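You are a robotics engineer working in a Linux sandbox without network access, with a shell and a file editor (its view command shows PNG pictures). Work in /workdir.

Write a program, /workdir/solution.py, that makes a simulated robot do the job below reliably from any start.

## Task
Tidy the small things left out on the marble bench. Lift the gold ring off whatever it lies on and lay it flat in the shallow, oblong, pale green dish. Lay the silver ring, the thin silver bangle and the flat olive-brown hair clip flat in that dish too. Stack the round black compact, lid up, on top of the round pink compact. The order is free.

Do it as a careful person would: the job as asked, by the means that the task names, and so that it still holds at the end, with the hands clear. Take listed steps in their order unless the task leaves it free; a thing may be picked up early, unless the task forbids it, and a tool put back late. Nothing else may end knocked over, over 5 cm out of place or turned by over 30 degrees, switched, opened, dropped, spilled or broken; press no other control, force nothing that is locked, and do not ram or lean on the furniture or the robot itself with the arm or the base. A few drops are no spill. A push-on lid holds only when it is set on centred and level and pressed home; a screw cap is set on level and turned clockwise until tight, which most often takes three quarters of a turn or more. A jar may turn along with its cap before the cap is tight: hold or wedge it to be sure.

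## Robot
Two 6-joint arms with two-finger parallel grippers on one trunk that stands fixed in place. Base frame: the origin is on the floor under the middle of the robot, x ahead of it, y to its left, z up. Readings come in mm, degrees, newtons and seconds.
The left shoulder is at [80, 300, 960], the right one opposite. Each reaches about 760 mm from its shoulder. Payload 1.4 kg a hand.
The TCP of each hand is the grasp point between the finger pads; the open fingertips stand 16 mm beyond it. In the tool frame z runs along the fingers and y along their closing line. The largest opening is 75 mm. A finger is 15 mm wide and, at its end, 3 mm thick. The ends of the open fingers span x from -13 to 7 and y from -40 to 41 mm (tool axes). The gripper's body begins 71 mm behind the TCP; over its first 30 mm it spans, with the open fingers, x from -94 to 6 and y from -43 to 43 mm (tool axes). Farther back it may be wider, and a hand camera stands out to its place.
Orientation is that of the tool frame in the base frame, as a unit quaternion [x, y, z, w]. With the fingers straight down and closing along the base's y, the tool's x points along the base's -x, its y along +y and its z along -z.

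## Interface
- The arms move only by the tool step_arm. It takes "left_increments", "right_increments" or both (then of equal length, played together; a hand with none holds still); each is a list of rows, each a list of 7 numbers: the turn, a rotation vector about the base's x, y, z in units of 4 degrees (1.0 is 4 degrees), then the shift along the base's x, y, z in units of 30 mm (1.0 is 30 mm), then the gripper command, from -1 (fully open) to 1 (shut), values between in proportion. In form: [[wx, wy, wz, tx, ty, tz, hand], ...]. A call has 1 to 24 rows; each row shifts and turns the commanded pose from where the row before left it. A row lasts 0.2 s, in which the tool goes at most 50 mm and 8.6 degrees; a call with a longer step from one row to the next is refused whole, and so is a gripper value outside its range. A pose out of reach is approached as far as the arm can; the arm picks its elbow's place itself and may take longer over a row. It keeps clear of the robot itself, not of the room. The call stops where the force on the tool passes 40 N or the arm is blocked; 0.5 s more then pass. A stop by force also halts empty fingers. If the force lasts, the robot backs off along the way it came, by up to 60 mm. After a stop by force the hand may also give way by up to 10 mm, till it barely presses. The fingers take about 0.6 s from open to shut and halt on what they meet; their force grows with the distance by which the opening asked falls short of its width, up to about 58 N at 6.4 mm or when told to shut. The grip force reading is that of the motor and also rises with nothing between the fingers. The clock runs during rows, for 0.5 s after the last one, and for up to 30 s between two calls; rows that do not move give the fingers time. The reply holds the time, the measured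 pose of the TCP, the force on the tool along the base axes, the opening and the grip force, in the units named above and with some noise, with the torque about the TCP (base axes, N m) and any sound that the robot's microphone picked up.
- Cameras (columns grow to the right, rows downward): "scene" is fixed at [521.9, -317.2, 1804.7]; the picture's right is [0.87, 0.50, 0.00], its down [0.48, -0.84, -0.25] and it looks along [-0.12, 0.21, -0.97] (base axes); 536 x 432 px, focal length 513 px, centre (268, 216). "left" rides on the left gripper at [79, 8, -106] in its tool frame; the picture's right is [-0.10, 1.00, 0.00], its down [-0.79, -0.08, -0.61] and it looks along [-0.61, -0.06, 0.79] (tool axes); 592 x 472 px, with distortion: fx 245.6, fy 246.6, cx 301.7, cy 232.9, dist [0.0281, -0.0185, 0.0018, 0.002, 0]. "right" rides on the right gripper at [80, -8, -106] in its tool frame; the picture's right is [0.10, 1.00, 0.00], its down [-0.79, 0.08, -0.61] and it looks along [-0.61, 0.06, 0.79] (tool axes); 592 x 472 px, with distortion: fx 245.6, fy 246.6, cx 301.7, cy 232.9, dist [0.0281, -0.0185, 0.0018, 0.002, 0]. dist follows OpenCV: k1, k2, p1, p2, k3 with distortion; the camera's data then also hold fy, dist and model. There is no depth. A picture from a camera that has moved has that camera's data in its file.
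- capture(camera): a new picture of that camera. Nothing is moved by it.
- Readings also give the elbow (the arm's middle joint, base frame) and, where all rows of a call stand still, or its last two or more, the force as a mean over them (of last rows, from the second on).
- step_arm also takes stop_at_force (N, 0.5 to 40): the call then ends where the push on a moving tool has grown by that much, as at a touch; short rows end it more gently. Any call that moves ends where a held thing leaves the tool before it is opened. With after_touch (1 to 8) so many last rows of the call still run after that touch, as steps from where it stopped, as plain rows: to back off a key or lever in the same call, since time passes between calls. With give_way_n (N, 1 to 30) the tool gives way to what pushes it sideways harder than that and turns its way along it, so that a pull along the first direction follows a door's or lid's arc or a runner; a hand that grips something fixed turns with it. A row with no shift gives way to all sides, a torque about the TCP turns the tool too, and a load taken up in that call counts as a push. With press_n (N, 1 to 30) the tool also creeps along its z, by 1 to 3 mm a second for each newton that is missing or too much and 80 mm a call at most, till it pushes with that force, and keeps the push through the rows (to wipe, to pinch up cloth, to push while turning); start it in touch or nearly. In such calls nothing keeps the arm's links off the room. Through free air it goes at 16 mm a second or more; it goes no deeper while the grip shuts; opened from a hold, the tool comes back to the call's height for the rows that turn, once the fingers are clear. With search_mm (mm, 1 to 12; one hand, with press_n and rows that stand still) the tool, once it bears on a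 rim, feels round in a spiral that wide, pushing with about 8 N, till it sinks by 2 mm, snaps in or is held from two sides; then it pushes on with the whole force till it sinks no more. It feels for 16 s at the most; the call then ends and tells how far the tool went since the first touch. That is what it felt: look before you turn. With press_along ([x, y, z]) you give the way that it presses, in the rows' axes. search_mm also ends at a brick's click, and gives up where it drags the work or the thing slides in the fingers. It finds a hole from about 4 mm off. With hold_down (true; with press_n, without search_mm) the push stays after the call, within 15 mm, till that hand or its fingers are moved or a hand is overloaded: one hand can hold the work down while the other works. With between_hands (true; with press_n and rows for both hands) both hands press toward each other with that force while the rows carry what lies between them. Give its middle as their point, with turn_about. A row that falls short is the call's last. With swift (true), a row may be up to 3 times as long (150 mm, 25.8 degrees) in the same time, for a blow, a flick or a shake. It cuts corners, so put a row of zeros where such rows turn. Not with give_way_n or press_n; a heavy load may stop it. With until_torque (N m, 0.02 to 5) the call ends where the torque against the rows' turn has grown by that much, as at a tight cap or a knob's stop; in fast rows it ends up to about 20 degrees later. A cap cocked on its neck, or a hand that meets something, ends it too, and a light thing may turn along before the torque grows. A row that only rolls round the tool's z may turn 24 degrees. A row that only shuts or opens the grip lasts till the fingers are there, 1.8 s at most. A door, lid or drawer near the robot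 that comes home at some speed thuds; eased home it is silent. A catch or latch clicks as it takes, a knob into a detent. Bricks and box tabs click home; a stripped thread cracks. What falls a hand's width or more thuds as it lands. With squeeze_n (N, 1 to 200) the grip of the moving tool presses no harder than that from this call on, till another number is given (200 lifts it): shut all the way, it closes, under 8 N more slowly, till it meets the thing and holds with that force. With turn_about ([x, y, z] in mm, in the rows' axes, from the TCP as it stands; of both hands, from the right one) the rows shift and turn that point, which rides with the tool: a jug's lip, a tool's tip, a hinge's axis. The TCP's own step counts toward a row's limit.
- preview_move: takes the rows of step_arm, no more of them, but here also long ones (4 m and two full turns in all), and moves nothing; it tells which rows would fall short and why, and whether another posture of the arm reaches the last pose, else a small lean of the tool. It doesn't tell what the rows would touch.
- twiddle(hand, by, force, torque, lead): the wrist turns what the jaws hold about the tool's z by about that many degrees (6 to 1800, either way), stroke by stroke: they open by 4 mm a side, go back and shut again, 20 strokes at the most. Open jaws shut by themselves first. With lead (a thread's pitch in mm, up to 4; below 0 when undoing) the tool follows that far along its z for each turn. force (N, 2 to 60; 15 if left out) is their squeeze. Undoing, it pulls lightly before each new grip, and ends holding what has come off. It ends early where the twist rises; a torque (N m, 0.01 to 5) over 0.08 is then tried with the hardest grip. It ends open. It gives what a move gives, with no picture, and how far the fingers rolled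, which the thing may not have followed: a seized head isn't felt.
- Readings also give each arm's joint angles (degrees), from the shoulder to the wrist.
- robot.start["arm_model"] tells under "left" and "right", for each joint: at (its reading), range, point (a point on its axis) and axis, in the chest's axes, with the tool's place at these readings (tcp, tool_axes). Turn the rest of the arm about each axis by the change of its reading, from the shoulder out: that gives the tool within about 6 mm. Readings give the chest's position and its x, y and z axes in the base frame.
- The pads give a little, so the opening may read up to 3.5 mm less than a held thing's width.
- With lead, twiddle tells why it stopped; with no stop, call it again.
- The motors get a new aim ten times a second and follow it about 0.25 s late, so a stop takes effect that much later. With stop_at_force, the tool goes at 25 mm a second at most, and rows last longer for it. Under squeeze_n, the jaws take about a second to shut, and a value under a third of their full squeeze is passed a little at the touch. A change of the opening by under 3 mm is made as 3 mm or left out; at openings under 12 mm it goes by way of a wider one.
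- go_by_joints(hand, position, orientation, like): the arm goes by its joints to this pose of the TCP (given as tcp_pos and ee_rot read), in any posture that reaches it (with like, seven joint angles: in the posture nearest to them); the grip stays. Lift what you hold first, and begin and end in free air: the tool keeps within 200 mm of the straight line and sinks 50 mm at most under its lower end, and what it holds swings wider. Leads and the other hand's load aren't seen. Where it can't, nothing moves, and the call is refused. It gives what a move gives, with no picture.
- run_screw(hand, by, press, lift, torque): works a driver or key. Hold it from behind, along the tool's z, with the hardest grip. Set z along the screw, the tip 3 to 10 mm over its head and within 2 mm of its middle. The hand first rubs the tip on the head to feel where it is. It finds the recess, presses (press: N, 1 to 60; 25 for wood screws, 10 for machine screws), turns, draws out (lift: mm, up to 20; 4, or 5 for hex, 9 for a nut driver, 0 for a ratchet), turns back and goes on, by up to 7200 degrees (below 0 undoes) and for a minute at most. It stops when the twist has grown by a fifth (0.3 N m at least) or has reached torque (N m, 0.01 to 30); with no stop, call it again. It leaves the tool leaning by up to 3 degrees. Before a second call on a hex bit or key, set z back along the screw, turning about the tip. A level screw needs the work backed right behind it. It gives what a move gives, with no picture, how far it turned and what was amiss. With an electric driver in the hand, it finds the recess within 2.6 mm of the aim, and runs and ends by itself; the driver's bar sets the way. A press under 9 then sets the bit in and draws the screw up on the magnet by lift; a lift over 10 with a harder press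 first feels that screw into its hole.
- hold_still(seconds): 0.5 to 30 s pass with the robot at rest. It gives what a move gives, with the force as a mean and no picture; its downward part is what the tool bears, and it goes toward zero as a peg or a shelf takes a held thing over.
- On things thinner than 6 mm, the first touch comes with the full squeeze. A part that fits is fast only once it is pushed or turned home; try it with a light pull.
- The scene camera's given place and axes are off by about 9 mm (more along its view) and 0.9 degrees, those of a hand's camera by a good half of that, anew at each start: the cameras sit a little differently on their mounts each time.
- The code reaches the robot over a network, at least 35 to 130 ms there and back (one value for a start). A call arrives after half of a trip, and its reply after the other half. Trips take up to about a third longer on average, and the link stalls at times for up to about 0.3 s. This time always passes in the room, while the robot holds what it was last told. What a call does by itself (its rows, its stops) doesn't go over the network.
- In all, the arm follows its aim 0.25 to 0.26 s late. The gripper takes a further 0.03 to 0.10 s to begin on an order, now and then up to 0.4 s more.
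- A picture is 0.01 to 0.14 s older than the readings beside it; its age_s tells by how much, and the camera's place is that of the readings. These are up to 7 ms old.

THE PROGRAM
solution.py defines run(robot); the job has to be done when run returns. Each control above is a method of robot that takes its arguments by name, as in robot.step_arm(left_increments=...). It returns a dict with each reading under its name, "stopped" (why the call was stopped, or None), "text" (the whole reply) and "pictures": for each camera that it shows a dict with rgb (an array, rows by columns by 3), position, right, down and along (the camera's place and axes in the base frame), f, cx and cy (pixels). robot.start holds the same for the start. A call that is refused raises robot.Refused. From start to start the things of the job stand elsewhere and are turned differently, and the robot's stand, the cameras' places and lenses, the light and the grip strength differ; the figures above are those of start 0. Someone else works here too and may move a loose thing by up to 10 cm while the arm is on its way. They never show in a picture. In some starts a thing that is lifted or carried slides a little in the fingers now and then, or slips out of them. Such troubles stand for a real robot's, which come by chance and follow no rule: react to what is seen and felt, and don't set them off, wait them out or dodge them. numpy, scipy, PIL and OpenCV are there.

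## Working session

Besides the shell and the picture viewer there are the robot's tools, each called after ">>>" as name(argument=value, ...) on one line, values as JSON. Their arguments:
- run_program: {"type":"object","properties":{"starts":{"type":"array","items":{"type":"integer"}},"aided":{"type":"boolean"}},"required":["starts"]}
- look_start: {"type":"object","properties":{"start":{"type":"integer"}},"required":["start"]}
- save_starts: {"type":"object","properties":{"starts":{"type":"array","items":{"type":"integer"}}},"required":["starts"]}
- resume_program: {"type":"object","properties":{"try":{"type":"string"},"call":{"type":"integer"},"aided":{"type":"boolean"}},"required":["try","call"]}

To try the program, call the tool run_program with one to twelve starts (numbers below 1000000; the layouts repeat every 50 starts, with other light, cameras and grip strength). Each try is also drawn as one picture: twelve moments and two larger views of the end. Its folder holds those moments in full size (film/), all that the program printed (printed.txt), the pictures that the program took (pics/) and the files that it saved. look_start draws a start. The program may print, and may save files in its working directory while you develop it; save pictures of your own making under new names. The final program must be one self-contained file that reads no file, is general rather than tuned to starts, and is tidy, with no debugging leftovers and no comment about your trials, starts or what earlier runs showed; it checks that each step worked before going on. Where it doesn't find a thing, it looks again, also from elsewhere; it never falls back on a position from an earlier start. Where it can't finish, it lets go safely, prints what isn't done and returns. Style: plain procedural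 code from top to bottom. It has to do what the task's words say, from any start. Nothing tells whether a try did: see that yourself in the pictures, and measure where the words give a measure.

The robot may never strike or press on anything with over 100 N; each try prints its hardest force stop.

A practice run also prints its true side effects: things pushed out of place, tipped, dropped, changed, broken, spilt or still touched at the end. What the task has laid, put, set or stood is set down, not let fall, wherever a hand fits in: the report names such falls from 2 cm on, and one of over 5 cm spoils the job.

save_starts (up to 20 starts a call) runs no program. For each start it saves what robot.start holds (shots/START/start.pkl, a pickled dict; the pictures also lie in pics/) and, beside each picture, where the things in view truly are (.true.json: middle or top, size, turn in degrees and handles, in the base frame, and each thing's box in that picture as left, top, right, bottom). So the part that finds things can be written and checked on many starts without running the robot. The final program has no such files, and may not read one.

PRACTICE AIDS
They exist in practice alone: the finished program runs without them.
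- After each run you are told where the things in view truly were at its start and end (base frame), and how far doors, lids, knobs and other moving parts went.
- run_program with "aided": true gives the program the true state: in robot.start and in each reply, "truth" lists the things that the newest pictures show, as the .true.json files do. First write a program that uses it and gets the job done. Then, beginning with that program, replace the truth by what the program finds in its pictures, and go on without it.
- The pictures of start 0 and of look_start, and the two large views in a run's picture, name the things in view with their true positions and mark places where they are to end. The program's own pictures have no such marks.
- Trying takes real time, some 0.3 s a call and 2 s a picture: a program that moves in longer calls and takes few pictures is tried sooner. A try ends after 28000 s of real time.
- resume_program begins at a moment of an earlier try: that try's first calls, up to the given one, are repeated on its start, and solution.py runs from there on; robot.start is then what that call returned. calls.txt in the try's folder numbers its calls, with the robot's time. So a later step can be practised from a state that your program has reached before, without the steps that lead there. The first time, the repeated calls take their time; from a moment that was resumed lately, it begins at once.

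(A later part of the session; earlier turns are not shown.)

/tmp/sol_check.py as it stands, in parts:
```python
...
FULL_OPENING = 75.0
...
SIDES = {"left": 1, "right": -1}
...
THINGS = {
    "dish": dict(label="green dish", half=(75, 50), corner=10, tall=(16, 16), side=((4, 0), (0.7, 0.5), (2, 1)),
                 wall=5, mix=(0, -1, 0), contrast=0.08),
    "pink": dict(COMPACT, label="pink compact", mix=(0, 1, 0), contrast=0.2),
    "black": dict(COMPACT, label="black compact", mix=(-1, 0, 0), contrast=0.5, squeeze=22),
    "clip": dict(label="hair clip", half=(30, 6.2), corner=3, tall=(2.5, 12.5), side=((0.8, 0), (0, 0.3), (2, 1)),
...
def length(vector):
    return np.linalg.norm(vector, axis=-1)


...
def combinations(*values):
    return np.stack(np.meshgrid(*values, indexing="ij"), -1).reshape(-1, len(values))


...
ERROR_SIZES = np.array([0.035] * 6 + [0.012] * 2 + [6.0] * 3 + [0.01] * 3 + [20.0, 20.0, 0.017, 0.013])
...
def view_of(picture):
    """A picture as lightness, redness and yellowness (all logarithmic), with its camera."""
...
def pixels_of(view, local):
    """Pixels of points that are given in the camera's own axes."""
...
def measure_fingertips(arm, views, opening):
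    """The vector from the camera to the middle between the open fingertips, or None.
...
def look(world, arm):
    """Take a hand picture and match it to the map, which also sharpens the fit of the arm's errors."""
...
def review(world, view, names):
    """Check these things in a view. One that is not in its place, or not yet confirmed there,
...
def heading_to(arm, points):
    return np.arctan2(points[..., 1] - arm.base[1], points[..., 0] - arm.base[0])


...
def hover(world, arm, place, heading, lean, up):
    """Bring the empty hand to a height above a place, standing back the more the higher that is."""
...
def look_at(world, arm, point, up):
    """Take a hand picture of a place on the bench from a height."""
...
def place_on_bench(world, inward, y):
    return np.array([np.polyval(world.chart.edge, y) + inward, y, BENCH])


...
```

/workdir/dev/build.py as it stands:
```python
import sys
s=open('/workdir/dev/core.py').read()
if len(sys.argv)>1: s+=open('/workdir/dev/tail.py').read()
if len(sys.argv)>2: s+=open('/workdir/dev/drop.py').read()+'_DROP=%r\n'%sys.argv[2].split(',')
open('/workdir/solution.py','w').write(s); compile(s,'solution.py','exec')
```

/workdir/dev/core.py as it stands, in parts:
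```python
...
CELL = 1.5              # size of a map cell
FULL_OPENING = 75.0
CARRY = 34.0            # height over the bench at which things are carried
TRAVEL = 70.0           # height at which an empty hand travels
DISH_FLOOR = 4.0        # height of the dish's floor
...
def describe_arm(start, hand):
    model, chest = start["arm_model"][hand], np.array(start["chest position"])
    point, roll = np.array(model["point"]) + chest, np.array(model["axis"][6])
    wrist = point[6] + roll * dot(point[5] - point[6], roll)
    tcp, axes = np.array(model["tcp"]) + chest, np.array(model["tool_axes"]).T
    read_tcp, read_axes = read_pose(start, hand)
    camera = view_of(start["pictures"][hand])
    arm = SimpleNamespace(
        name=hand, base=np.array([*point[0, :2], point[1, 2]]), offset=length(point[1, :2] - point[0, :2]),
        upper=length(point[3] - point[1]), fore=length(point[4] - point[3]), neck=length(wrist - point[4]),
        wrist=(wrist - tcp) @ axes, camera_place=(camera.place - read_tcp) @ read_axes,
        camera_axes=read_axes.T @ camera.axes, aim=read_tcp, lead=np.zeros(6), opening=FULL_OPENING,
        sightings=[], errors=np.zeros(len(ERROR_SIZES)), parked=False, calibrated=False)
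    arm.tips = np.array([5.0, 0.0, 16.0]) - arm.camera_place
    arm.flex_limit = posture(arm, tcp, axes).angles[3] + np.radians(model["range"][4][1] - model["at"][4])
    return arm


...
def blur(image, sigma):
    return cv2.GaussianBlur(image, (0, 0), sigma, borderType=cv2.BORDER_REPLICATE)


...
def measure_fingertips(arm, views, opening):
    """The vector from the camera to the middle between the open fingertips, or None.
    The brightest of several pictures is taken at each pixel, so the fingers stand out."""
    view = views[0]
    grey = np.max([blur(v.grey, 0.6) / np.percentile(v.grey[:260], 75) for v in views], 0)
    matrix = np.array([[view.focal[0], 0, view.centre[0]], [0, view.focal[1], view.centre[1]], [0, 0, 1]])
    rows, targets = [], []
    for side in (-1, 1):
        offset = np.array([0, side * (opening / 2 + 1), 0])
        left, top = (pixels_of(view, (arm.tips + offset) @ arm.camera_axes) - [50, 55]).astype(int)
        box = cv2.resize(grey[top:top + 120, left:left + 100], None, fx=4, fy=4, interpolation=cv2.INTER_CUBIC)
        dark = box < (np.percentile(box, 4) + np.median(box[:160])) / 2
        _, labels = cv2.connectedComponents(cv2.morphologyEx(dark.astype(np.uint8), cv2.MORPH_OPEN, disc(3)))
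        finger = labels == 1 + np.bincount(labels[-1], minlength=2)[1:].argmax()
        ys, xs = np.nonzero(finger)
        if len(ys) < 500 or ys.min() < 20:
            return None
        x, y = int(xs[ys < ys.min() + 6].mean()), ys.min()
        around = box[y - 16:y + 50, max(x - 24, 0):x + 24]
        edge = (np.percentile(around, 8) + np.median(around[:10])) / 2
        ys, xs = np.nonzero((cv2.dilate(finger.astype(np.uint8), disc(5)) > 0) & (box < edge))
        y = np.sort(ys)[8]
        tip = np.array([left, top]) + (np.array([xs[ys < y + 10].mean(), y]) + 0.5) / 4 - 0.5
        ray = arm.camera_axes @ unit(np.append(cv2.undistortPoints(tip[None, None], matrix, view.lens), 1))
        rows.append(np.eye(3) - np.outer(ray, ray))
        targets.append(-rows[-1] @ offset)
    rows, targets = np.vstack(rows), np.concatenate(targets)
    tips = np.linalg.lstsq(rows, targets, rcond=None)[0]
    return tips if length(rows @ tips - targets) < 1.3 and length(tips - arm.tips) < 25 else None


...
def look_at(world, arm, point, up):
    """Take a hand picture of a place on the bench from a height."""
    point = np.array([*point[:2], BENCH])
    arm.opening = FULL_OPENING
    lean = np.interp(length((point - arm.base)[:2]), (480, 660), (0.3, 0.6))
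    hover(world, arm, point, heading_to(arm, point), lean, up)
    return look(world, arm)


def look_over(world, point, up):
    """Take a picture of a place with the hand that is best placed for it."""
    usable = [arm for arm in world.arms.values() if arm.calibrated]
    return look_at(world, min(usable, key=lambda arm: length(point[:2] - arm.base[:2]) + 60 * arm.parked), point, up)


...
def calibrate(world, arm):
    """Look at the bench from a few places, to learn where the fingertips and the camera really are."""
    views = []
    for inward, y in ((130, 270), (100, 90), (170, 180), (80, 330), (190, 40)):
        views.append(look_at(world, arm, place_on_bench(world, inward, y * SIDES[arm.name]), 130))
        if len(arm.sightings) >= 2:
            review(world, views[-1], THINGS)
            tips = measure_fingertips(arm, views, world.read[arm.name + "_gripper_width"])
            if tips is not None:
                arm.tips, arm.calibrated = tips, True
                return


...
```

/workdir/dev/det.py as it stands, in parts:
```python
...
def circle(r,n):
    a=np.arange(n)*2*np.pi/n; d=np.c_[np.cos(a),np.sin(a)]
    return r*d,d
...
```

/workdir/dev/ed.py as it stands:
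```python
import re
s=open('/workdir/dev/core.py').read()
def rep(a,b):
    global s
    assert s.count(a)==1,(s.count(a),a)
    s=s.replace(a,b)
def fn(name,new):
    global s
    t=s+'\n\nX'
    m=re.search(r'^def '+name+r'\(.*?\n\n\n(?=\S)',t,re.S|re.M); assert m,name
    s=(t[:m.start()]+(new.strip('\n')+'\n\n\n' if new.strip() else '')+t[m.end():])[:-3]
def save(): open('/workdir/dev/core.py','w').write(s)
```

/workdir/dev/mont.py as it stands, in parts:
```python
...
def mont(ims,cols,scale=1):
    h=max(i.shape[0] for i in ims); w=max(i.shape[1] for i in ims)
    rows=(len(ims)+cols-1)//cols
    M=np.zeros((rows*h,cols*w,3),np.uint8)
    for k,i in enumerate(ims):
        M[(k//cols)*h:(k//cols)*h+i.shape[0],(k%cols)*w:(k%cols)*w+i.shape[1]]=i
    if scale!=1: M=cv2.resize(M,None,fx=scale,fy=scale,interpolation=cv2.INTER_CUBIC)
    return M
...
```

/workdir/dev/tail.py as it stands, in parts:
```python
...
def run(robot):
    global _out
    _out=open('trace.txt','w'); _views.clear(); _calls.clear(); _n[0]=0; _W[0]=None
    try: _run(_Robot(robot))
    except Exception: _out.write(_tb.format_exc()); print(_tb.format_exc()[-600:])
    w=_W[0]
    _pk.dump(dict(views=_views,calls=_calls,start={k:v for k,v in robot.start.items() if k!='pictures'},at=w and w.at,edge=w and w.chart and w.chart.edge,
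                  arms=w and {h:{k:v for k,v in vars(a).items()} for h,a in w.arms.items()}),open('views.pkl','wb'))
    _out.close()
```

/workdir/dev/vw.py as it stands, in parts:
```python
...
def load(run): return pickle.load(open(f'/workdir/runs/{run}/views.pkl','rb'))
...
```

View /tmp/m26b.png

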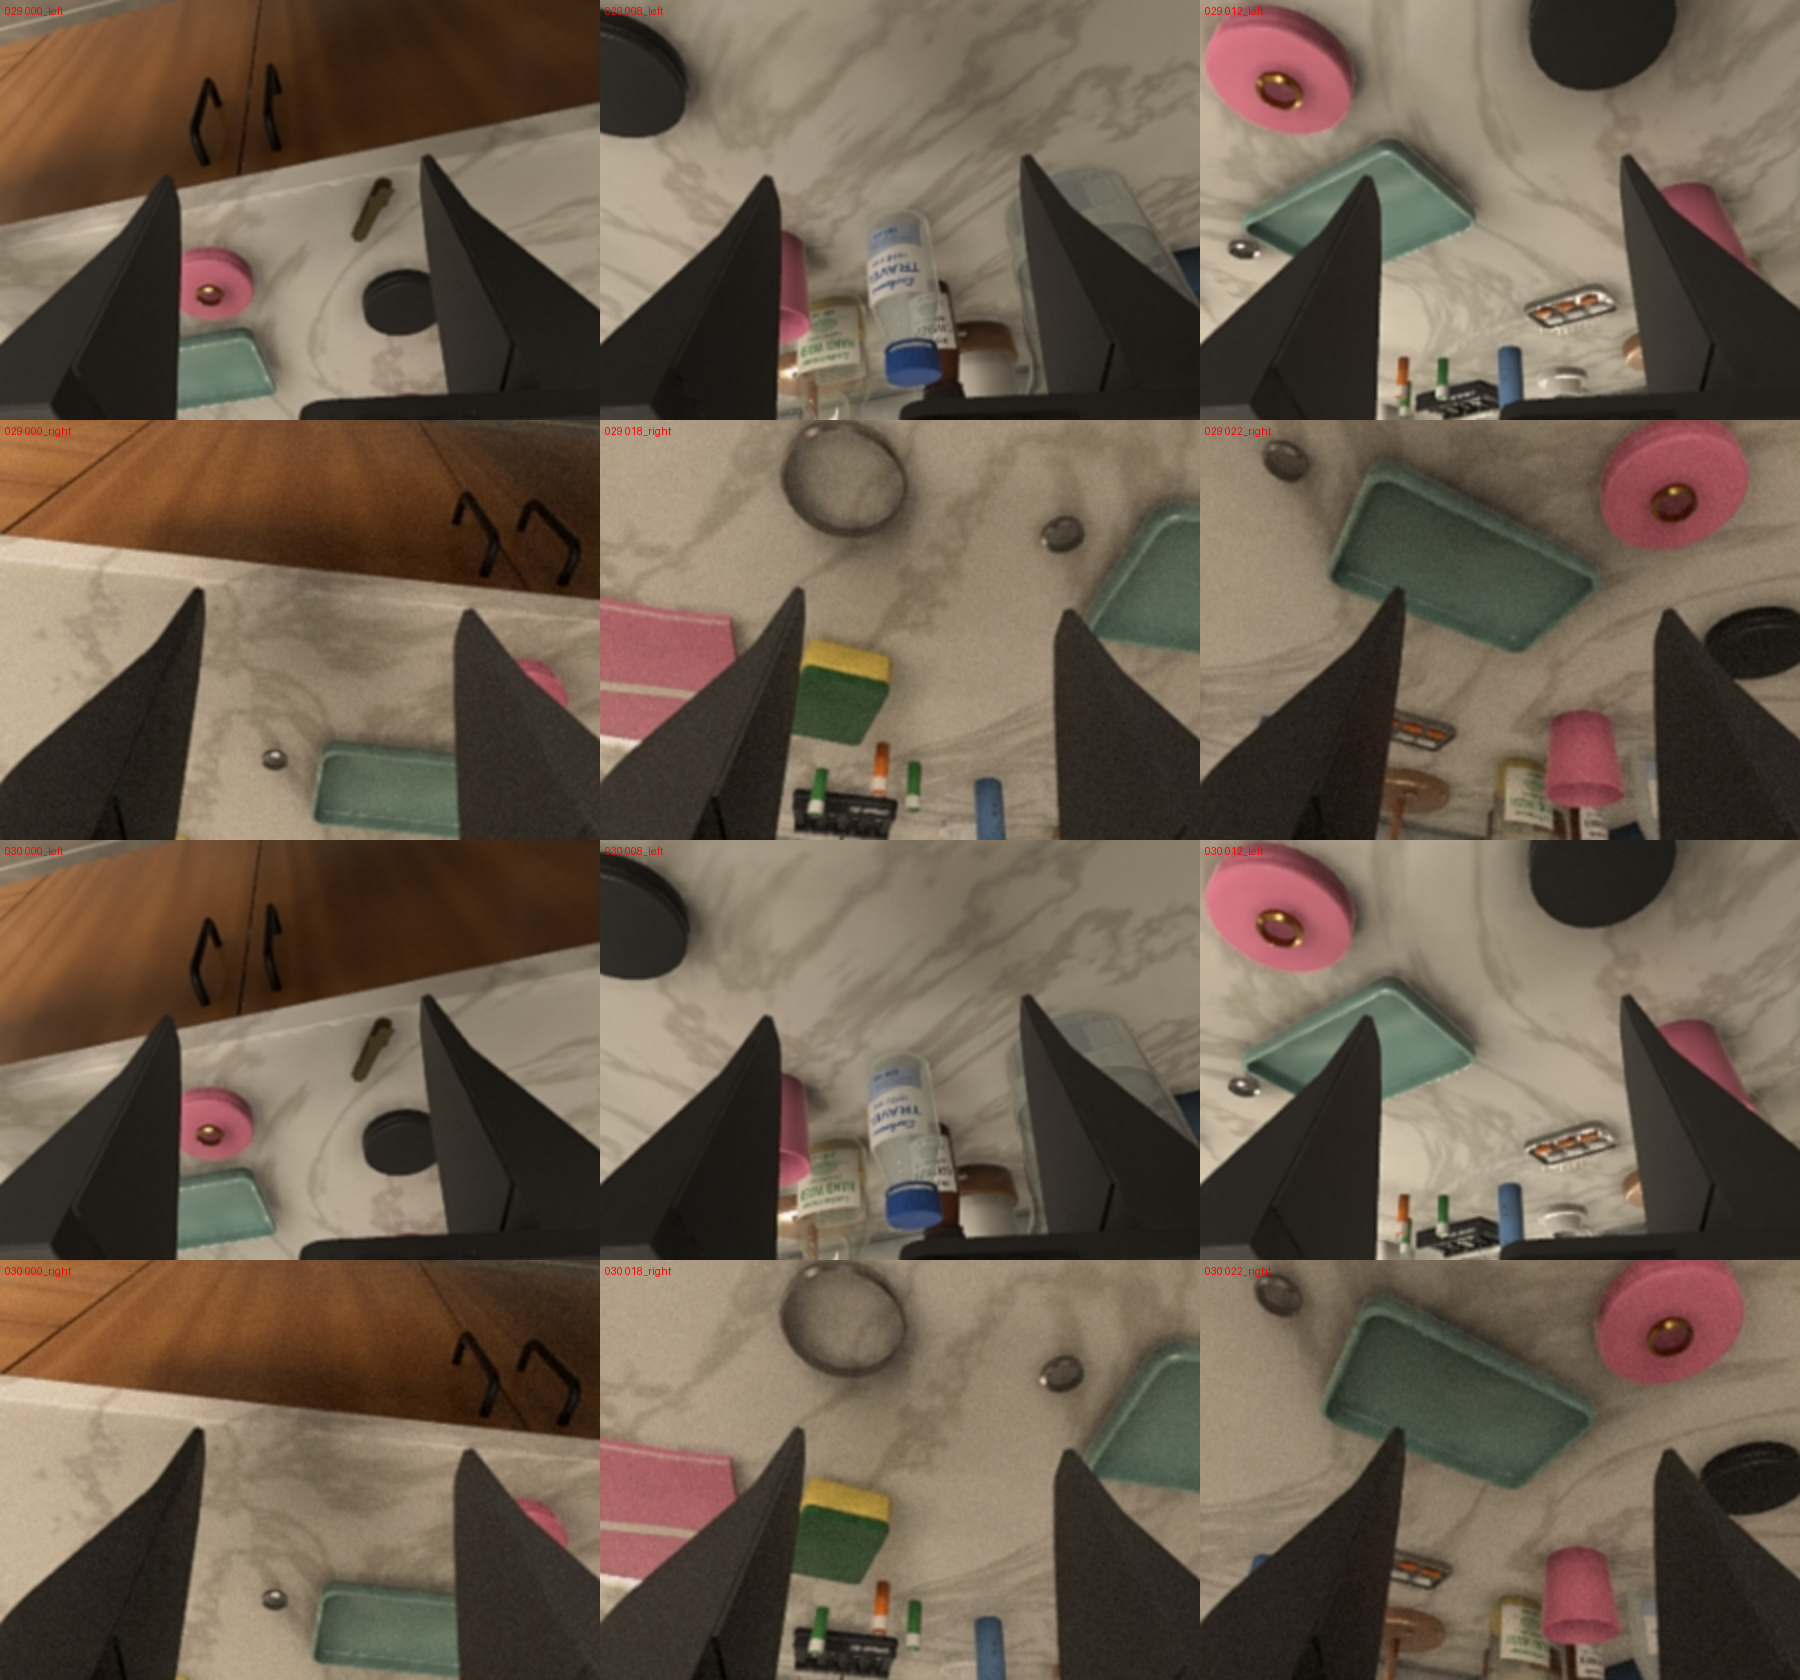

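```bash
cd /workdir && cat > dev/f1.py <<'E'
import sys; sys.path.insert(0,'/workdir/dev')
from lib import *
from PIL import Image
def pic(run,k):
    j=json.load(open(f'/workdir/runs/{run}/pics/{k}.json'))
    j['rgb']=np.array(Image.open(f'/workdir/runs/{run}/pics/{k}.png').convert('RGB'))
    return j
if __name__=='__main__':
    P=pickle.load(open('/workdir/runs/030_start26/views.pkl','rb'))
    print(pic('030_start26','018_right').keys())
    ims=[]
    for run in ('029_start26','030_start26'):
        for hand,ks in (('left',('008','012')),('right',('018','022'))):
            arm=SimpleNamespace(**P['arms'][hand]); arm.tips=np.array([5.,0,16])-arm.camera_place
            vs=[view_of(pic(run,k+'_'+hand)) for k in ks]
            t=measure_fingertips(arm,vs,75.0)
            print(run,hand,t+arm.camera_place,'cam',arm.camera_place,'len',length(t),vs[0].focal,vs[0].centre,vs[0].lens)
            for side in (-1,1):
                px=pixels_of(vs[0],(t+[0,side*38.5,0])@arm.camera_axes)
                s=12;h=16
                M=np.array([[s,0,h*s-px[0]*s],[0,s,h*s-px[1]*s]],float)
                im=cv2.warpAffine(pic(run,ks[0]+'_'+hand)['rgb'][:,:,::-1].copy(),M,(2*h*s,2*h*s),flags=cv2.INTER_CUBIC)
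                cv2.circle(im,(h*s,h*s),3,(0,0,255),-1); ims.append(im); print('   ',px)
    cv2.imwrite('/workdir/v/a.png',mont(ims,4))
E
python3 dev/f1.py
```

```text
dict_keys(['position', 'right', 'down', 'along', 'f', 'cx', 'cy', 'fy', 'dist', 'model', 'age_s', 'rgb'])
029_start26 left [ 5.41406884 -1.6373528  18.62385234] cam [  78.97518512    8.5379628  -106.40744018] len 145.42214063121375 [245.6 246.6] [301.2 232.4] [ 0.0281 -0.0185  0.0018  0.002   0.    ]
    [232.87604225 208.00072067]
    [363.36046688 196.73373342]
029_start26 right [ 6.9163821   7.75221032 11.04382386] cam [  79.79182132   -8.29182132 -106.81985278] len 139.49941528691357 [245.6 246.6] [301.2 232.4] [ 0.0281 -0.0185  0.0018  0.002   0.    ]
    [248.5778952  203.06583192]
    [384.31687056 214.42419078]
030_start26 left [ 5.43575329 -1.6224289  18.58496343] cam [  78.97518512    8.5379628  -106.40744018] len 145.37669192347238 [245.6 246.6] [301.2 232.4] [ 0.0281 -0.0185  0.0018  0.002   0.    ]
    [232.87622668 208.00245723]
    [363.40221377 196.73191997]
030_start26 right [14.97821851 10.12321249 -1.2404153 ] cam [  79.79182132   -8.29182132 -106.81985278] len 125.24749179060127 [245.6 246.6] [301.2 232.4] [ 0.0281 -0.0185  0.0018  0.002   0.    ]
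    [248.60848754 202.25842387]
    [400.09324203 214.95287667]
```

View /workdir/v/a.png

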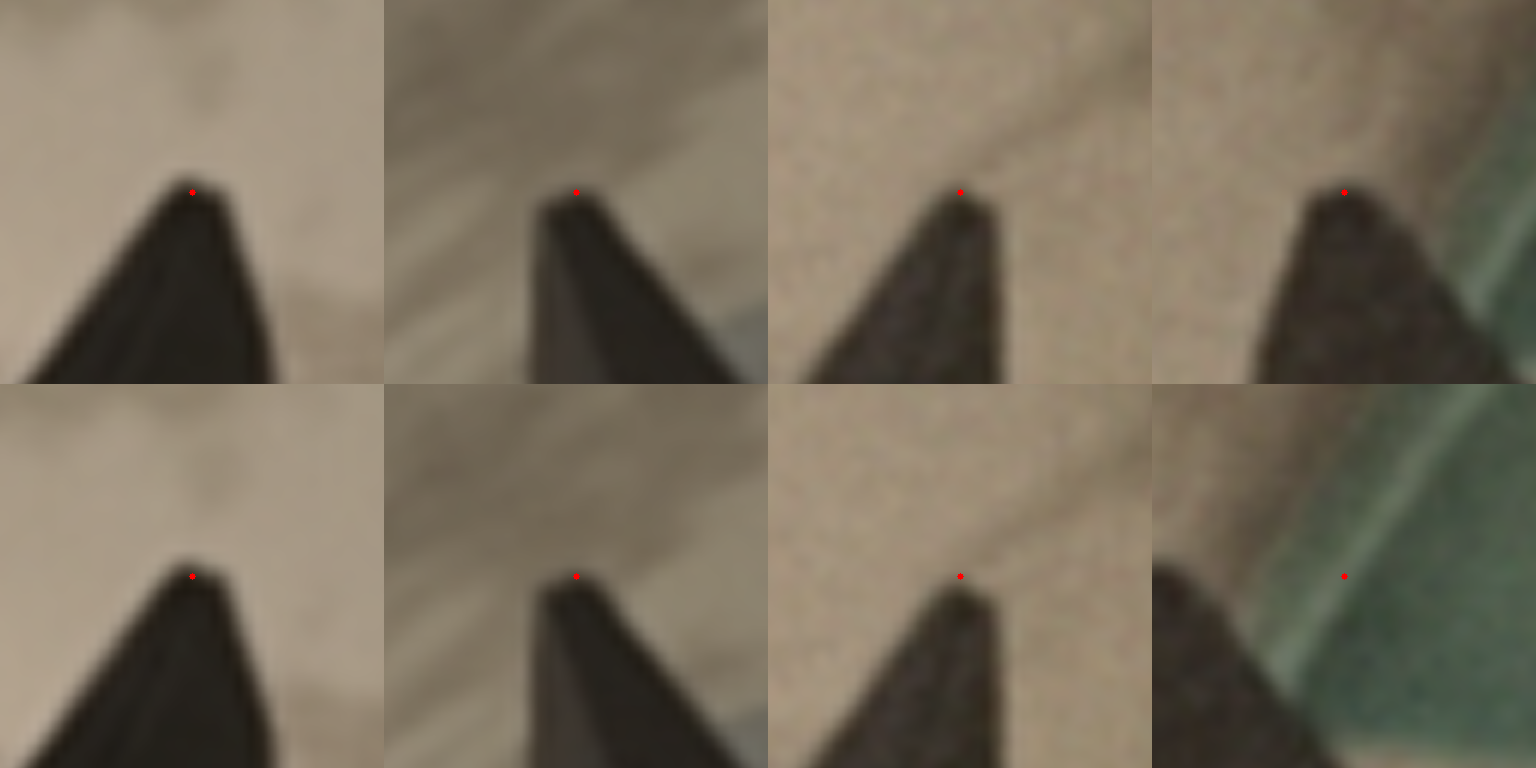

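```bash
cd /workdir
cat > dev/f2.py <<'E'
import sys; sys.path.insert(0,'/workdir/dev')
from lib import *
out=[]
for f in sorted(glob.glob('/workdir/runs/0[123]*_start*/views.pkl')):
    run=f.split('/')[-2]
    if int(run[:3])<14: continue
    try: P=pickle.load(open(f,'rb'))
    except Exception as e: print(run,e); continue
    if not P.get('arms'): continue
    for hand in SIDES:
        vs=[d for d in P['views'] if d['tag']==hand and d.get('width',0)>74.3]
        if len(vs)<2: continue
        a=P['arms'][hand]
        out.append(dict(run=run,hand=hand,camera_place=a['camera_place'],camera_axes=a['camera_axes'],used=a['tips'],
            views=[dict(grey=np.asarray(d['rgb'],np.float32).mean(2)[:300].astype(np.float16),width=d['width'],focal=d['focal'],centre=d['centre'],lens=d['lens'],z=d['tips'][2]) for d in vs[:9]]))
pickle.dump(out,open('/workdir/v/tips.pkl','wb')); print(len(out),np.bincount([len(o['views']) for o in out]))
E
python3 dev/f2.py
cat > dev/f3.py <<'E'
import sys; sys.path.insert(0,'/workdir/dev')
from lib import *
D=pickle.load(open('/workdir/v/tips.pkl','rb'))
def V(o,idx): return [SimpleNamespace(**{**o['views'][i],'grey':o['views'][i]['grey'].astype(np.float32)}) for i in idx]
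def A(o): return SimpleNamespace(camera_place=o['camera_place'],camera_axes=o['camera_axes'],tips=np.array([5.,0,16])-o['camera_place'])
if __name__=='__main__':
    import itertools
    n=bad=none=0; errs=[]
    for o in D:
        k=len(o['views']); R={}
        for c in itertools.combinations(range(min(k,6)),2): R[c]=measure_fingertips(A(o),V(o,c),75.0)
        good=np.array([r for r in R.values() if r is not None])
        if k<4 or len(good)<3: continue
        ref=np.median(good,0); o['ref']=ref
        e=[length(r-ref) if r is not None else -1 for r in R.values()]
        errs+=e
        al=measure_fingertips(A(o),V(o,range(k)),75.0)
        if e[0]>0.7 or e[0]<0 or al is None or length(al-ref)>0.7: print(o['run'],o['hand'],k,'first %.1f'%e[0],'all',None if al is None else round(length(al-ref),1),'ref',(ref+o['camera_place']).round(1))
    errs=np.array(errs); print(len(errs),'none',(errs<0).sum(),[(t,(errs>t).sum()) for t in (.3,.5,1,2,5)])
E
python3 dev/f3.py
```

```text
166 [ 0  0  3  0 41  8 13 37  6 58]
027_start155 left 9 first -1.0 all 0.2 ref [ 6.3 -1.7  8.2]
030_start26 right 9 first 14.7 all 0.1 ref [ 7.   7.7 10.9]
2036 none 68 [(0.3, np.int64(259)), (0.5, np.int64(89)), (1, np.int64(25)), (2, np.int64(19)), (5, np.int64(12))]
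```

```bash
cd /workdir && cat > dev/f4.py <<'E'
import sys; sys.path.insert(0,'/workdir/dev')
from f3 import *
import itertools,inspect as I
src=I.getsource(core.measure_fingertips).replace("        ray = arm","        F.append([((ys>=y+4*a)&(ys<y+4*a+4)).sum()/16 for a in (2,6,12,20)]+[np.percentile(box[max(y-40,0):y-8,max(x-40,0):x+40],3)/edge]); B.append((box,tip-[left,top]))\n        ray = arm")
F=[];B=[]; g=dict(vars(core),F=F,B=B); exec(src,g); mf=g['measure_fingertips']
G=[];BAD=[]
for o in D:
    k=len(o['views'])
    if k<4: continue
    ref=mf(A(o),V(o,range(k)),75.0)
    for c in itertools.combinations(range(min(k,6)),2):
        F.clear();B.clear(); r=mf(A(o),V(o,c),75.0)
        if r is None: continue
        e=length(r-ref); f=np.array(F)
        (G if e<0.9 else BAD).append((e,f,list(B)))
g=np.array([x[1] for x in G]).reshape(-1,5)
np.set_printoptions(precision=1,suppress=True,linewidth=160)
print(len(G),len(BAD)); print(np.percentile(g,[0,0.3,2,50,98,99.7,100],axis=0))
for e,f,b in sorted(BAD,key=lambda x:x[0]): print('%.1f'%e,f[0],f[1])
E
python3 dev/f4.py
```

```text
1940 28
[[ 5.2  7.2  9.8 12.2  0.5]
 [ 5.8  8.5 11.8 14.5  0.8]
 [ 6.2  9.4 14.  19.4  1.1]
 [ 7.1 10.9 16.8 23.1  1.5]
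 [ 8.  12.5 19.2 27.   1.6]
 [ 8.6 14.8 27.2 37.8  1.7]
 [13.9 33.5 42.3 52.1  1.7]]
0.9 [ 7.6 11.  17.4 23.2  1.6] [ 9.5 12.  16.9 21.7  1.1]
1.0 [ 6.6 10.6 15.9 22.5  0.8] [ 7.9 12.1 18.1 27.6  1.6]
1.0 [ 7.2 11.2 16.9 23.4  1.5] [ 7.3 10.4 10.9 13.6  1.1]
1.2 [ 2.   7.4 13.3 20.7  1.2] [ 7.3 10.9 16.8 22.9  1.4]
1.3 [ 6.6  9.9 15.1 20.8  1. ] [10.1 11.1 15.8 21.4  1.3]
1.5 [12.4 12.4 17.1 24.2  1.5] [ 6.5  9.2 13.5 18.8  1.5]
1.5 [ 9.9 10.3 14.5 19.9  1.3] [ 7.4 11.9 18.9 26.   1.5]
1.9 [ 9.4 11.3 15.3 23.9  1.5] [ 7.  10.7 16.1 22.2  1.4]
1.9 [ 7.8 11.9 18.6 25.9  1.5] [ 6.6  8.4 10.1 13.1  0.9]
1.9 [11.5 18.6 26.8 26.   1.7] [ 5.7  8.9 14.4 20.5  1.5]
2.2 [12.1 21.  17.9 23.7  1.3] [ 7.3 10.9 16.8 22.9  1.4]
2.3 [ 6.7 10.5 16.1 22.1  1.6] [ 9.4 23.9 29.6 21.1  1.4]
3.3 [ 6.4  9.8 14.8 20.5  1.3] [10.9 11.3 16.2 22.3  1.3]
3.3 [ 6.4  9.8 14.8 20.4  1.4] [10.9 11.4 16.2 22.3  1.3]
4.2 [ 6.3  9.8 14.7 20.4  1.3] [14.8 11.3 16.6 22.5  1.3]
4.3 [ 7.  10.8 16.1 22.3  1.4] [14.7 15.6 23.  30.6  1.2]
4.9 [11.   9.  14.8 21.8  1.6] [ 7.  10.5 15.9 21.9  1.5]
5.9 [ 6.8 10.2 15.4 20.8  1.5] [10.9 18.2 19.2 24.   1.6]
5.9 [10.9 15.8 15.2 22.4  1.4] [ 7.8 12.5 18.9 26.1  1.5]
6.0 [11.1 14.1 15.2 22.5  1.4] [ 8.3 12.7 19.1 27.6  1.5]
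6.8 [16.8 11.7 15.9 21.8  1.4] [ 6.7 10.2 15.2 21.2  1.5]
7.5 [ 6.6 14.  18.1 22.4  1.6] [20.9 14.  17.3 25.1  1.5]
8.4 [14.1 11.4 15.5 21.3  1. ] [ 7.2 11.2 17.4 24.4  1.5]
8.5 [12.8 24.9 26.6 22.1  1.6] [ 7.   9.7 14.6 20.6  1.5]
9.6 [14.8 25.7 32.8 24.   1.1] [ 7.2 10.6 15.2 21.5  1.4]
12.1 [19.8 22.2 21.4 26.6  0.9] [ 7.2 11.6 18.  25.4  1.6]
14.8 [ 6.7  9.8 14.2 19.6  1.3] [16.8 26.6 40.1 26.3  1.4]
20.9 [ 7.8 11.8 17.4 24.4  0.8] [ 7.2 13.3 27.  39.8  1.2]
```

```bash
cd /workdir && cat > dev/p.py <<'E'
from ed import *
rep('''FULL_OPENING = 75.0
''','''FULL_OPENING = 75.0
NOMINAL_TIPS = np.array([5.0, 0.0, 16.0])   # the middle between the fingertips, in the tool's frame
''')
rep('''        sightings=[], errors=np.zeros(len(ERROR_SIZES)), parked=False, calibrated=False)
    arm.tips = np.array([5.0, 0.0, 16.0]) - arm.camera_place
''','''        sightings=[], open_views=[], errors=np.zeros(len(ERROR_SIZES)), parked=False, calibrated=False)
    arm.tips = NOMINAL_TIPS - arm.camera_place
''')
rep('''    The brightest of several pictures is taken at each pixel, so the fingers stand out."""
    view = views[0]
''','''    The brightest of several pictures is taken at each pixel, so the fingers stand out.
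    A dark shape that does not end in a narrow point is not taken for a finger."""
    view, nominal = views[0], NOMINAL_TIPS - arm.camera_place
''')
rep('''pixels_of(view, (arm.tips + offset) @ arm.camera_axes) - [50, 55]''','''pixels_of(view, (nominal + offset) @ arm.camera_axes) - [50, 55]''')
rep('''        y = np.sort(ys)[8]
''','''        y = np.sort(ys)[8]
        if not 4 < np.count_nonzero((ys >= y + 8) & (ys < y + 12)) / 16 < 10:
            return None
''')
rep('''length(tips - arm.tips) < 25 else None''','''length(tips - nominal) < 25 else None''')
rep('''    """Take a hand picture of a place on the bench from a height."""
''','''    """Take a hand picture of a place on the bench from a height. The first such pictures also
    serve to measure the fingertips, each time anew from all that there are by then."""
''')
rep('''    hover(world, arm, point, heading_to(arm, point), lean, up)
    return look(world, arm)
''','''    hover(world, arm, point, heading_to(arm, point), lean, up)
    view, opening = look(world, arm), world.read[arm.name + "_gripper_width"]
    if len(arm.open_views) < 8 and opening > FULL_OPENING - 1.5:
        arm.open_views.append(view)
        tips = measure_fingertips(arm, arm.open_views, opening) if len(arm.sightings) >= 2 else None
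        if tips is not None:
            arm.tips, arm.calibrated = tips, True
    return view
''')
rep('''    views = []
    for inward, y in ((130, 270), (100, 90), (170, 180), (80, 330), (190, 40)):
        views.append(look_at(world, arm, place_on_bench(world, inward, y * SIDES[arm.name]), 130))
        if len(arm.sightings) >= 2:
            review(world, views[-1], THINGS)
            tips = measure_fingertips(arm, views, world.read[arm.name + "_gripper_width"])
            if tips is not None:
                arm.tips, arm.calibrated = tips, True
                return
''','''    for inward, y in ((130, 270), (100, 90), (170, 180), (80, 330), (190, 40)):
        view = look_at(world, arm, place_on_bench(world, inward, y * SIDES[arm.name]), 130)
        if len(arm.sightings) >= 2:
            review(world, view, THINGS)
        if arm.calibrated:
            return
''')
save()
E
(cd dev && python3 p.py) && sed -i 's/for k,v in vars(a).items()}/for k,v in vars(a).items() if k!="open_views"}/' dev/tail.py && python3 dev/f3.py && cat > /tmp/w.py <<'E'
import sys; sys.path.insert(0,'/workdir/dev')
from f3 import *
import inspect as I
src=I.getsource(core.measure_fingertips).replace("        ray = arm","        F.append(np.count_nonzero((ys >= y + 8) & (ys < y + 12)) / 16)\n        ray = arm")
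F=[]; g=dict(vars(core),F=F); exec(src,g)
for o in D:
    r=[g['measure_fingertips'](A(o),V(o,range(k)),75.0) for k in range(2,min(len(o['views']),8)+1)]
    if any(x is None for x in r) or max(length(x-r[-1]) for x in r)>0.6: print(o['run'],o['hand'],[None if x is None else round(length(x-r[-1]),1) for x in r])
print(np.percentile(F,[0,1,50,99,100]), np.percentile([o['views'][0]['focal'][0] for o in D],[0,50,100]), np.percentile([v['width'] for o in D for v in o['views']],[0,50,100]))
E
python3 /tmp/w.py
cat > solution.py <<'E'
def run(robot):
    s = robot.start
    print(s["stopped"], s["left_gripper_width"], s["left_gripper_force"], s["left_tcp_pos"])
E
```

```text
027_start155 left 9 first -1.0 all 0.2 ref [ 6.3 -1.7  8.2]
030_start26 right 9 first -1.0 all 0.1 ref [ 7.   7.7 10.9]
2036 none 92 [(0.3, np.int64(231)), (0.5, np.int64(66)), (1, np.int64(5)), (2, np.int64(3)), (5, np.int64(1))]
023_start100 left [np.float64(0.5), np.float64(0.6), np.float64(0.6), np.float64(0.1), np.float64(0.0), np.float64(0.0)]
025_start111 right [np.float64(0.1), np.float64(0.1), np.float64(0.1), np.float64(0.4), np.float64(0.6), np.float64(0.6), np.float64(0.0)]
027_start155 left [None, None, np.float64(0.1), np.float64(0.2), np.float64(0.1), np.float64(0.0), np.float64(0.0)]
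028_start200 left [np.float64(0.8), np.float64(0.4), np.float64(0.4), np.float64(0.0)]
030_start26 left [np.float64(0.7), np.float64(0.1), np.float64(0.1), np.float64(0.0)]
030_start26 right [None, np.float64(0.0), np.float64(0.0), np.float64(0.0), np.float64(0.0), np.float64(0.0), np.float64(0.0)]
[5.9375 6.25   7.0625 8.     8.5   ] [245.6 245.6 245.6] [74.4 75.  75.1]
```

>>> resume_program(try="029_start26", call=64)

```text
start 26: the program ran to its end; ended at 119 s after 0 calls; force stops 0; side effects: hair clip was let fall 3 cm into its place; picture: runs/031_start26/film.png
truly, at the start (base frame, mm): gold ring middle [450.0, -20.0, 871.0], turned -90.0 degrees; jewellery dish top [565.0, -80.0, 854.0], turned -90.0 degrees; silver ring middle [547.0, -193.0, 853.0], turned -28.0 degrees; bangle middle [536.0, -315.0, 854.0], turned -19.0 degrees; hair clip middle [411.0, 118.0, 854.0], turned 151.0 degrees; powder compact middle [513.0, 131.0, 855.0], turned 30.0 degrees; powder compact middle [450.0, -20.0, 855.0], turned -90.0 degrees; hair clip jaw middle [409.0, 119.0, 857.0], turned to -0.0 degrees (shut 0.0, open 28.0); compact lid middle [450.0, -20.0, 865.0], turned to -0.0 degrees (shut 0.0, open 115.0); compact lid middle [513.0, 131.0, 865.0], turned to -0.0 degrees (shut 0.0, open 115.0); jewellery dish middle [565.0, -80.0, 858.0], turned -90.0 degrees
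truly, at the end (base frame, mm): gold ring middle [450.0, -20.0, 871.0], turned -90.0 degrees; jewellery dish top [565.0, -80.0, 854.0], turned -90.0 degrees; silver ring middle [547.0, -193.0, 853.0], turned -28.0 degrees; bangle middle [565.0, -105.0, 858.0], turned 33.0 degrees; hair clip middle [423.0, 108.0, 854.0], turned 153.0 degrees; powder compact middle [513.0, 131.0, 855.0], turned 30.0 degrees; powder compact middle [450.0, -20.0, 855.0], turned -90.0 degrees; hair clip jaw middle [421.0, 109.0, 857.0], turned to -0.0 degrees (shut 0.0, open 28.0); compact lid middle [513.0, 131.0, 865.0], turned to -0.0 degrees (shut 0.0, open 115.0); compact lid middle [450.0, -20.0, 865.0], turned to -0.0 degrees (shut 0.0, open 115.0); jewellery dish middle [565.0, -80.0, 858.0], turned -90.0 degrees; mixing cup middle [700.0, 120.0, 885.0], turned -90.0 degrees; vitamin caplet middle [793.0, 5.0, 857.0], turned -90.0 degrees; vitamin caplet middle [793.0, -20.0, 857.0], turned -90.0 degrees; vitamin caplet middle [793.0, -45.0, 857.0], turned -90.0 degrees; tablet dish middle [805.0, -20.0, 855.0], turned -90.0 degrees
truly, parts that move: hair clip jaw turns from 0 (shut) to 28 (open) degrees: -0 at the start, -0 to -0 on the way, -0 at the end; compact lid turns from 0 (shut) to 115 (open) degrees: -0 at the start, -0 to -0 on the way, -0 at the end; compact lid turns from 0 (shut) to 115 (open) degrees: -0 at the start, -0 to -0 on the way, -0 at the end; Sunday lid turns from 0 (shut) to 120 (open) degrees: -0 at the start, -0 to -0 on the way, -0 at the end; hand wash bottle pump slides from 0 (shut) to 12 (open) mm: -0 at the start, -0 to -0 on the way, -0 at the end; compact lid turns from 0 (shut) to 115 (open) degrees: -0 at the start, -0 to -0 on the way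, -0 at the end; dental drawer slides from 0 (shut) to 336 (open) mm: 0 at the start, 0 to 0 on the way, 0 at the end
stopped in row 5 (left hand): the held thing left the tool; the commanded pose is now the measured one 0.0 40.1 [436.3, 90.5, 897.0]
```

```bash
cd /workdir && cat > /tmp/w2.py <<'E'
import sys; sys.path.insert(0,'/workdir/dev')
from f3 import *
o=[o for o in D if o['run']=='027_start155' and o['hand']=='left'][0]
vs=V(o,range(4)); ims=[]
gs=[blur(v.grey,0.6)/np.percentile(v.grey[:260],75) for v in vs]
for g in gs+[np.max(gs[:k],0) for k in (2,3,4)]:
    ims.append(cv2.cvtColor(cv2.resize(np.clip(g[140:280,170:430]*170,0,255).astype(np.uint8),None,fx=1.5,fy=1.5),cv2.COLOR_GRAY2BGR))
cv2.imwrite('/workdir/v/a.png',mont(ims,4))
E
python3 /tmp/w2.py; python3 dev/build.py dev; cp dev/core.py bak/core15.py
```

```text
(no output)
```

View /workdir/v/a.png

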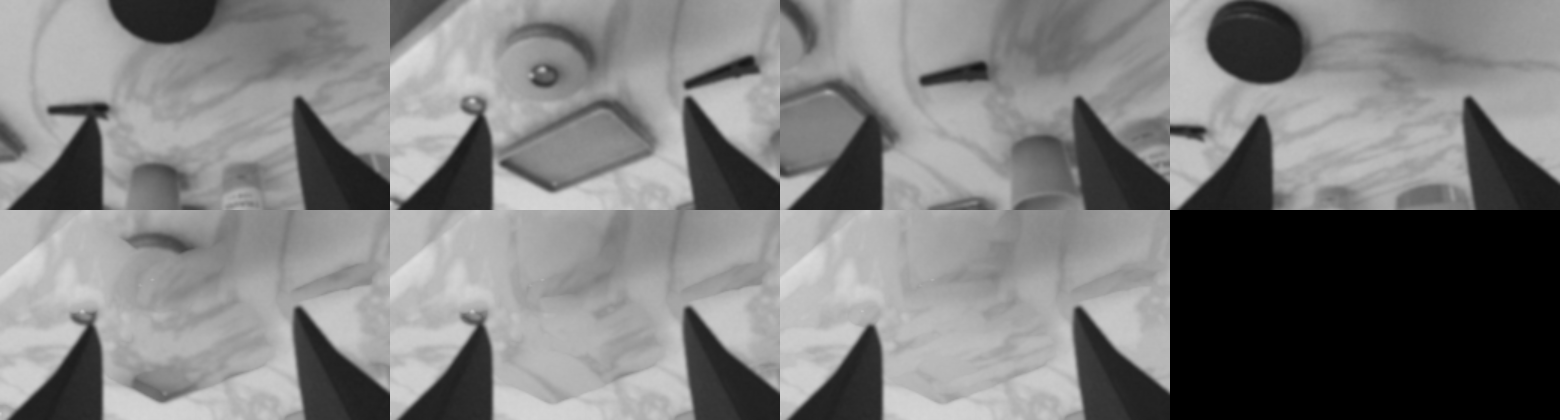

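```bash
cd /workdir && cat > dev/p.py <<'E'
from ed import *
rep('''(170, 180), (80, 330), (190, 40)):''','''(170, 180), (80, 330), (190, 40), (90, 200), (60, 130)):''')
save()
E
(cd dev && python3 p.py) && python3 dev/build.py dev && cp dev/core.py bak/core15.py
```

```text
(no output)
```

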